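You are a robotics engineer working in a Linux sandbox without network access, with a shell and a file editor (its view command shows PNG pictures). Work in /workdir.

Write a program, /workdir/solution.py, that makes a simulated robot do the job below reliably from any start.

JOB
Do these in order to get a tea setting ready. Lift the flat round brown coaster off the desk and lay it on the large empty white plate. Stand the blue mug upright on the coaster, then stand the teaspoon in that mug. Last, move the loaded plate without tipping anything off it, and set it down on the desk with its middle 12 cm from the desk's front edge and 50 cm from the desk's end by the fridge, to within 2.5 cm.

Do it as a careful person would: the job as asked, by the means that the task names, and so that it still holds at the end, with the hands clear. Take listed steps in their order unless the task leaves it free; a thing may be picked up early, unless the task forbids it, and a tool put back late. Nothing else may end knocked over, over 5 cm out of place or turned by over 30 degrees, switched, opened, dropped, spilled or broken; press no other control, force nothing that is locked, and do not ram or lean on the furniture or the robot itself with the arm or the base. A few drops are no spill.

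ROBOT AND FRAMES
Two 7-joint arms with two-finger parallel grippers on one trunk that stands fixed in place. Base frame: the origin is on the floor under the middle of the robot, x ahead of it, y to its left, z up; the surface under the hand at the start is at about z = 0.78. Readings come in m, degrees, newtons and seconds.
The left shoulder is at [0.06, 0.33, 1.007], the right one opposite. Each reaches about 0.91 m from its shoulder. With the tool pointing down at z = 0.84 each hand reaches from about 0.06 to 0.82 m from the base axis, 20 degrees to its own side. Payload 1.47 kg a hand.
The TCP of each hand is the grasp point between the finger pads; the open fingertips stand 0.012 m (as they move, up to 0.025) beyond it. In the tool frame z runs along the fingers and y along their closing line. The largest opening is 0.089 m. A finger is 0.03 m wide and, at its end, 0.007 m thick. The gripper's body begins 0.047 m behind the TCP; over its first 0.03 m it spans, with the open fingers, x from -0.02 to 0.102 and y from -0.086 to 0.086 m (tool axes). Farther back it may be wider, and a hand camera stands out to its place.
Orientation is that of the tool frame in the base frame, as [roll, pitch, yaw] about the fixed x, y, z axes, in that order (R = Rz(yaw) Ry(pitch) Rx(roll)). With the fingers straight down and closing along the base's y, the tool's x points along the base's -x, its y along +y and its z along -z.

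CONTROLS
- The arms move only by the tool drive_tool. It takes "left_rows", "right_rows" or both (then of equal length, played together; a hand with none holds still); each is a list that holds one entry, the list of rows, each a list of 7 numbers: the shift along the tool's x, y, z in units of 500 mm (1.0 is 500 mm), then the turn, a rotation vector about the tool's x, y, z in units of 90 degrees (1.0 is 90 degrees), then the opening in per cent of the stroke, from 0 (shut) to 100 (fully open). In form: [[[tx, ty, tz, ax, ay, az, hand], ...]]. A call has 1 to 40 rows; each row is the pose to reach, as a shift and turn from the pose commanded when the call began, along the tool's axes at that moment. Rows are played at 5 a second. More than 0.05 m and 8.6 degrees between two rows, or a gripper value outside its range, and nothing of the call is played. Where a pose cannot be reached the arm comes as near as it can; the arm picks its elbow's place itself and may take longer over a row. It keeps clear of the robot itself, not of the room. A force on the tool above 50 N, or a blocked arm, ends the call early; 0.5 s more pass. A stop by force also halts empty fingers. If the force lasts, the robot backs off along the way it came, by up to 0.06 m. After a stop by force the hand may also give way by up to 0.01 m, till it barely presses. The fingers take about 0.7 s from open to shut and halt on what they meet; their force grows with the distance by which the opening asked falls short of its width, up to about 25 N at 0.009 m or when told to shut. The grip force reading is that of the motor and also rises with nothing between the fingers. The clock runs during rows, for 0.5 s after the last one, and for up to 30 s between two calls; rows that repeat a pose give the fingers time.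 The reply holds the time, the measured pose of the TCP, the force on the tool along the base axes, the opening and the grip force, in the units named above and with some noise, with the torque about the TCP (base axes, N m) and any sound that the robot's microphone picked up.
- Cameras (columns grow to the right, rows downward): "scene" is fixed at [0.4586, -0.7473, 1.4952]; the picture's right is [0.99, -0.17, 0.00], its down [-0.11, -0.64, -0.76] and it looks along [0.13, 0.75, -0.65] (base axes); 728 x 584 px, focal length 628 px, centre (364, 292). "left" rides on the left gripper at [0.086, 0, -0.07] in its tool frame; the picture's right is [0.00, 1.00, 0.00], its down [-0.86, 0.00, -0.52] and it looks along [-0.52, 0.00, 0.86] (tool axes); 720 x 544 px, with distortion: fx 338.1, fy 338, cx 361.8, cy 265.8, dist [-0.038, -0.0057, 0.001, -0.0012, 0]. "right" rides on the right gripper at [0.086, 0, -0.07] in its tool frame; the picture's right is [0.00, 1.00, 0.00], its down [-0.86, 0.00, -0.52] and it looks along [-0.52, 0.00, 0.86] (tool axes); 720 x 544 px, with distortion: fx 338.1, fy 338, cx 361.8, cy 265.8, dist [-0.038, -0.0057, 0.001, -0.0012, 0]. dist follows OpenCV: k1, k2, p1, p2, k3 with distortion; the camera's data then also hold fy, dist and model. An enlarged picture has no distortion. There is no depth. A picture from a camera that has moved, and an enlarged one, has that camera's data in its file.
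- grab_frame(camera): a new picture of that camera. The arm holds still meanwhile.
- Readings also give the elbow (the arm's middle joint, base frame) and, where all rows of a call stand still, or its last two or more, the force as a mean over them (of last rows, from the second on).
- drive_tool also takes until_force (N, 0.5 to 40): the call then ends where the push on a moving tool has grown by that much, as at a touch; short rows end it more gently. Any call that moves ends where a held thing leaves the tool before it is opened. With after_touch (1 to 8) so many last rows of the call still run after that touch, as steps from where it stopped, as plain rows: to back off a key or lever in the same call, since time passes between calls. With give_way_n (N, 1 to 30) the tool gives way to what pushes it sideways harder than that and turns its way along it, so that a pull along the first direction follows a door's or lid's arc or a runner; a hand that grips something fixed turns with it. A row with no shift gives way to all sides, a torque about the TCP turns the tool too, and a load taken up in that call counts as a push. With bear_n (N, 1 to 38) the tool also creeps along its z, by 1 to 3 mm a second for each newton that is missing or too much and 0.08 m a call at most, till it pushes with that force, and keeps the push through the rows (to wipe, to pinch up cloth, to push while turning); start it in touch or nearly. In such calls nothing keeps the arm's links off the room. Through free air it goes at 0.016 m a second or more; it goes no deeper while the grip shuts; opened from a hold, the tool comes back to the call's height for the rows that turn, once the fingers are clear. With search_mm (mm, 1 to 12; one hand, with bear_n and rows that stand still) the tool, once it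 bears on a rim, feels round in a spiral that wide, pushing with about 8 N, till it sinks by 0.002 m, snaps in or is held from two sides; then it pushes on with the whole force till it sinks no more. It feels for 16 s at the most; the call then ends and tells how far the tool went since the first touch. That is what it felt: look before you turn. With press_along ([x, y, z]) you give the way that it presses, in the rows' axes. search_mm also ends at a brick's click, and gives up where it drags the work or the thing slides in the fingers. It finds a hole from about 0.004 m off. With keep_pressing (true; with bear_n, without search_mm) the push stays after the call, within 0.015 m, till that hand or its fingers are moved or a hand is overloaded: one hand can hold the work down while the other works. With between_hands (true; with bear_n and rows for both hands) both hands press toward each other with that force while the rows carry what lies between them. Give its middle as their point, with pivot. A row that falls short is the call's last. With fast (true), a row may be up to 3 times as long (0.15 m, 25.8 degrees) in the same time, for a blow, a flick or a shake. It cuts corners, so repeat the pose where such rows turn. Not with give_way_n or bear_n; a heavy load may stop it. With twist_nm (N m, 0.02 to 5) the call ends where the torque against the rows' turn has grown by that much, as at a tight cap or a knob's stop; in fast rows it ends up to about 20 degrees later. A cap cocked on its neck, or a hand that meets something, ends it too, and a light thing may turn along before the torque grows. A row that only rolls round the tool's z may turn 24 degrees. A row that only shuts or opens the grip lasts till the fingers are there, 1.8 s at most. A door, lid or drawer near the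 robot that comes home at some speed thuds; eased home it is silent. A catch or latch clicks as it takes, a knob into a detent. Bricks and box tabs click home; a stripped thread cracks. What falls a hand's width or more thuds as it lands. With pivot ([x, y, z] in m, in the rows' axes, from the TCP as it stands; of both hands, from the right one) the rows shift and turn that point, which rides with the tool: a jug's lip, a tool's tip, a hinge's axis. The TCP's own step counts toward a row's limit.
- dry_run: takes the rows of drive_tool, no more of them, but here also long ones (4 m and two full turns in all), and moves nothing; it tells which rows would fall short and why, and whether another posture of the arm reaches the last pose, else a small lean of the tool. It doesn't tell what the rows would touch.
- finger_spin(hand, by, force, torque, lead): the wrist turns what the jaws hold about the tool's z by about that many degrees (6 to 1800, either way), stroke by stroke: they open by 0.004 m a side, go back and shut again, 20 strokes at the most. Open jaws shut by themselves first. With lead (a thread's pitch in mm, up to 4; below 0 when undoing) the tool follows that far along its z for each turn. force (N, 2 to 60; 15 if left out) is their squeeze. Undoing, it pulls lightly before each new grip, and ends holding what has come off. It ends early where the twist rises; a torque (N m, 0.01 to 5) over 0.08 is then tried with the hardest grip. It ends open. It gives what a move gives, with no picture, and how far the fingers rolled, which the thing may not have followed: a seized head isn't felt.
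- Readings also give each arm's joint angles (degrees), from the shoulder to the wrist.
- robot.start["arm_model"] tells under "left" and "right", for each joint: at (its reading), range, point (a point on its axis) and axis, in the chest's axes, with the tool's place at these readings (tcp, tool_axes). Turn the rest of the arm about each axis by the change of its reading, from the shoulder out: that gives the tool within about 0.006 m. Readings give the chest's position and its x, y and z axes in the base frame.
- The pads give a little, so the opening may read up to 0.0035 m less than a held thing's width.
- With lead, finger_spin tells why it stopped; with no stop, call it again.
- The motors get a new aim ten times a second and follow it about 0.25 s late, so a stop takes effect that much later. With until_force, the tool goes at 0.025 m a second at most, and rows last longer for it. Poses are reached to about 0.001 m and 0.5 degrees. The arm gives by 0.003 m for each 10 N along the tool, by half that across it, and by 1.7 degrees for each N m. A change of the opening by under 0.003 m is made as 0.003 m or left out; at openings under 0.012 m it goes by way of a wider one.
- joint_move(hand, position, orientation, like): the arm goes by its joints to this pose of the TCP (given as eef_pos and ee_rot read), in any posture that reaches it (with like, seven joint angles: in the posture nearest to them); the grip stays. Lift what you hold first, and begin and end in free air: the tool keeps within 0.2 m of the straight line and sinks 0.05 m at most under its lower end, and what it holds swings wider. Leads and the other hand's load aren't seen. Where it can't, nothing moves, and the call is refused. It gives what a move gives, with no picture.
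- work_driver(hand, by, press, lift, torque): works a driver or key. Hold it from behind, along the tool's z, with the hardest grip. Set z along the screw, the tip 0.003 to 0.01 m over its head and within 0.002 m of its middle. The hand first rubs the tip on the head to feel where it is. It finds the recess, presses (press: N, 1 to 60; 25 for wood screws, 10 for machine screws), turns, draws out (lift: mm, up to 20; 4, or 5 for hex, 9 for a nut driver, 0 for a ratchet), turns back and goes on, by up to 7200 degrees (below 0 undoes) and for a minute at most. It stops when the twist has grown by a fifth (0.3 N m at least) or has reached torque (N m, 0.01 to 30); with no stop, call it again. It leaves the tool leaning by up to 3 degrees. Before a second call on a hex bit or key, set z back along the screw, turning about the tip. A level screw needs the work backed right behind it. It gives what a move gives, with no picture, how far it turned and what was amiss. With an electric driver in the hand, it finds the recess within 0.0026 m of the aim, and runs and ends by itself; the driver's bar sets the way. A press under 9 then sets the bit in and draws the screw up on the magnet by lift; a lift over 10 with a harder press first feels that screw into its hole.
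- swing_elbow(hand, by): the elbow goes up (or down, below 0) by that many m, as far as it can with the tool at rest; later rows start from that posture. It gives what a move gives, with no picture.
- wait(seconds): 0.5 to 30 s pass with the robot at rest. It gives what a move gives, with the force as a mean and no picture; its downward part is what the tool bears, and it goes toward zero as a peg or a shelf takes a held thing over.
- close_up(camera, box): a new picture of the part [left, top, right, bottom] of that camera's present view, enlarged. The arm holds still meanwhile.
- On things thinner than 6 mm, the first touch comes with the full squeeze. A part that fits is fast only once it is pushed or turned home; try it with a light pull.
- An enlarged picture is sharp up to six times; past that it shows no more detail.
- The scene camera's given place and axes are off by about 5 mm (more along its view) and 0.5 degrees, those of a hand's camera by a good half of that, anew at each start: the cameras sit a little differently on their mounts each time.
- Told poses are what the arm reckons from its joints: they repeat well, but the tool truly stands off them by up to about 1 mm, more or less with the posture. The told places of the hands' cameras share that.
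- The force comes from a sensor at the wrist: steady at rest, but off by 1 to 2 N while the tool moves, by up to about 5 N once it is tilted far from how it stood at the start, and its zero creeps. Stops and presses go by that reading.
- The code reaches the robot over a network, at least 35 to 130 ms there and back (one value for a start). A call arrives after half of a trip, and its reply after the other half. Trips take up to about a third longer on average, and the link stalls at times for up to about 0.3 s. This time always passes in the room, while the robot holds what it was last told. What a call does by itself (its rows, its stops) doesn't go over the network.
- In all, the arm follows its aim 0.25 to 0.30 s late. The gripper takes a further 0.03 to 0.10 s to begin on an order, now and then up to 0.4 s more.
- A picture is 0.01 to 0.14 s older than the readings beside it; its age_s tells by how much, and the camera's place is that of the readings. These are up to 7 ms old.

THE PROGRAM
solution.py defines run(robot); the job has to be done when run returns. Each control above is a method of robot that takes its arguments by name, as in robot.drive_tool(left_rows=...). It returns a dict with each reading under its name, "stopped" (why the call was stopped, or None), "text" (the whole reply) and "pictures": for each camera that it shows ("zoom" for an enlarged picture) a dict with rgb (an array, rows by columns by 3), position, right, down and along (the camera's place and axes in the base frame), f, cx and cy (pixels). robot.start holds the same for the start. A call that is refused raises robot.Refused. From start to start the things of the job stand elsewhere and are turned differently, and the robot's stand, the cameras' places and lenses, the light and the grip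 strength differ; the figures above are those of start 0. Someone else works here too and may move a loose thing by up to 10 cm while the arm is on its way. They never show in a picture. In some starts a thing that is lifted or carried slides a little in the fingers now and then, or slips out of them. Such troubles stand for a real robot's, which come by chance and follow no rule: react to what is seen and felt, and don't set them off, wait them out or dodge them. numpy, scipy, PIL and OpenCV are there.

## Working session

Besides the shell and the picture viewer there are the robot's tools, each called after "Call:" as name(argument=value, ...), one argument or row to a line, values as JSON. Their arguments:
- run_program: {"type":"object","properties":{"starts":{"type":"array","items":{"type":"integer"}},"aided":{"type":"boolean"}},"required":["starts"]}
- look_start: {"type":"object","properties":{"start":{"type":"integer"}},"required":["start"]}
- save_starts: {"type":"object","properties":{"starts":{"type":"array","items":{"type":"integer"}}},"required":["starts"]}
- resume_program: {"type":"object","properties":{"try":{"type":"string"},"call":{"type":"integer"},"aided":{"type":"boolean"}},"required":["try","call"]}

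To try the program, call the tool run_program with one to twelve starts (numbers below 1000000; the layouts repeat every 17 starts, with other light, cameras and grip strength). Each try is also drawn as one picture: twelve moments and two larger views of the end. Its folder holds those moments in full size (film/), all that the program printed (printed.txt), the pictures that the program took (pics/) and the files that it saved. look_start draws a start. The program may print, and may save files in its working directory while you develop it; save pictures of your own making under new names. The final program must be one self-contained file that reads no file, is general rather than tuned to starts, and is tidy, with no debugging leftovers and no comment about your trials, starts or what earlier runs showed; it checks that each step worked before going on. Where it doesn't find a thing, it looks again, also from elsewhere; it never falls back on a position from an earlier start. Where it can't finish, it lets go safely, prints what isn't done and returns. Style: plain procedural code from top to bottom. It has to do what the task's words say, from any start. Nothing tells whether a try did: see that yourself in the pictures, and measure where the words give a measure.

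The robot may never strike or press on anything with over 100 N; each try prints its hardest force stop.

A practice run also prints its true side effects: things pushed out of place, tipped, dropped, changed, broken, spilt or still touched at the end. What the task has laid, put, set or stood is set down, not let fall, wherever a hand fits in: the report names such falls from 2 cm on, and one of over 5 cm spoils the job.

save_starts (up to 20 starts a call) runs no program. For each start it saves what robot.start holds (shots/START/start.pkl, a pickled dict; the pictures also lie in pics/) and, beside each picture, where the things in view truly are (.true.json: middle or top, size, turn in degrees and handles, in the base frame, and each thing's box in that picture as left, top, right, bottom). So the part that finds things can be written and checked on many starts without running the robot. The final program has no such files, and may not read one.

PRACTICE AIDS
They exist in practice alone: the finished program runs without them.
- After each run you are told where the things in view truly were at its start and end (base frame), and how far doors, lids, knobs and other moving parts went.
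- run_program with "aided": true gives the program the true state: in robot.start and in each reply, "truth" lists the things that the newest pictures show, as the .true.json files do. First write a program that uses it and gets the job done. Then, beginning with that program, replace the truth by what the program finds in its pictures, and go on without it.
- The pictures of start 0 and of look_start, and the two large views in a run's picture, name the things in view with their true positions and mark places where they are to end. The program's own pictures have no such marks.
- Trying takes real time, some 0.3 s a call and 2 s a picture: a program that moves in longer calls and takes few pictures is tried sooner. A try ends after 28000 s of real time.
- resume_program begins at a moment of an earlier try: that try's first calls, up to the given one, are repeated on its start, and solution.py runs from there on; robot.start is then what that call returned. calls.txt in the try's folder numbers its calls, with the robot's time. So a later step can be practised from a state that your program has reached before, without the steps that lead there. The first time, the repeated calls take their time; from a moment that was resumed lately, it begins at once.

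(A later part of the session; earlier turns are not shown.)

```bash
cd /workdir && ls -la solution.py dev/old/final5* 2>/dev/null; python3 -m py_compile solution.py && echo compiles; md5sum solution.py; find dev/old/final5* -name 'solution*.py' -exec md5sum {} \; ; grep -nE "open\(|pickle|truth|imwrite|np\.load|np\.save" solution.py | head; wc -l solution.py
```

```text
-rw-r--r-- 1 agent agent 66199 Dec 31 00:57 solution.py

dev/old/final5:
total 168
drwxr-xr-x  2 agent agent  4096 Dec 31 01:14 .
drwxr-xr-x 10 agent agent  4096 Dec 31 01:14 ..
-rw-r--r--  1 agent agent  4828 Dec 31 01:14 p0_head.py
-rw-r--r--  1 agent agent 17635 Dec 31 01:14 p1_see.py
-rw-r--r--  1 agent agent 10649 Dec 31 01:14 p2_move.py
-rw-r--r--  1 agent agent 33087 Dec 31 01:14 p3_job.py
-rw-r--r--  1 agent agent  4169 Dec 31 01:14 p9_dbg.py
-rw-r--r--  1 agent agent   715 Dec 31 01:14 pic.py
-rw-r--r--  1 agent agent   469 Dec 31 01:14 probe.py
-rw-r--r--  1 agent agent 66199 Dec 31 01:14 solution.py
compiles
c56e06fa300172f10bca7a3ec1ac836c  solution.py
c56e06fa300172f10bca7a3ec1ac836c  dev/old/final5/solution.py
1441 solution.py
```

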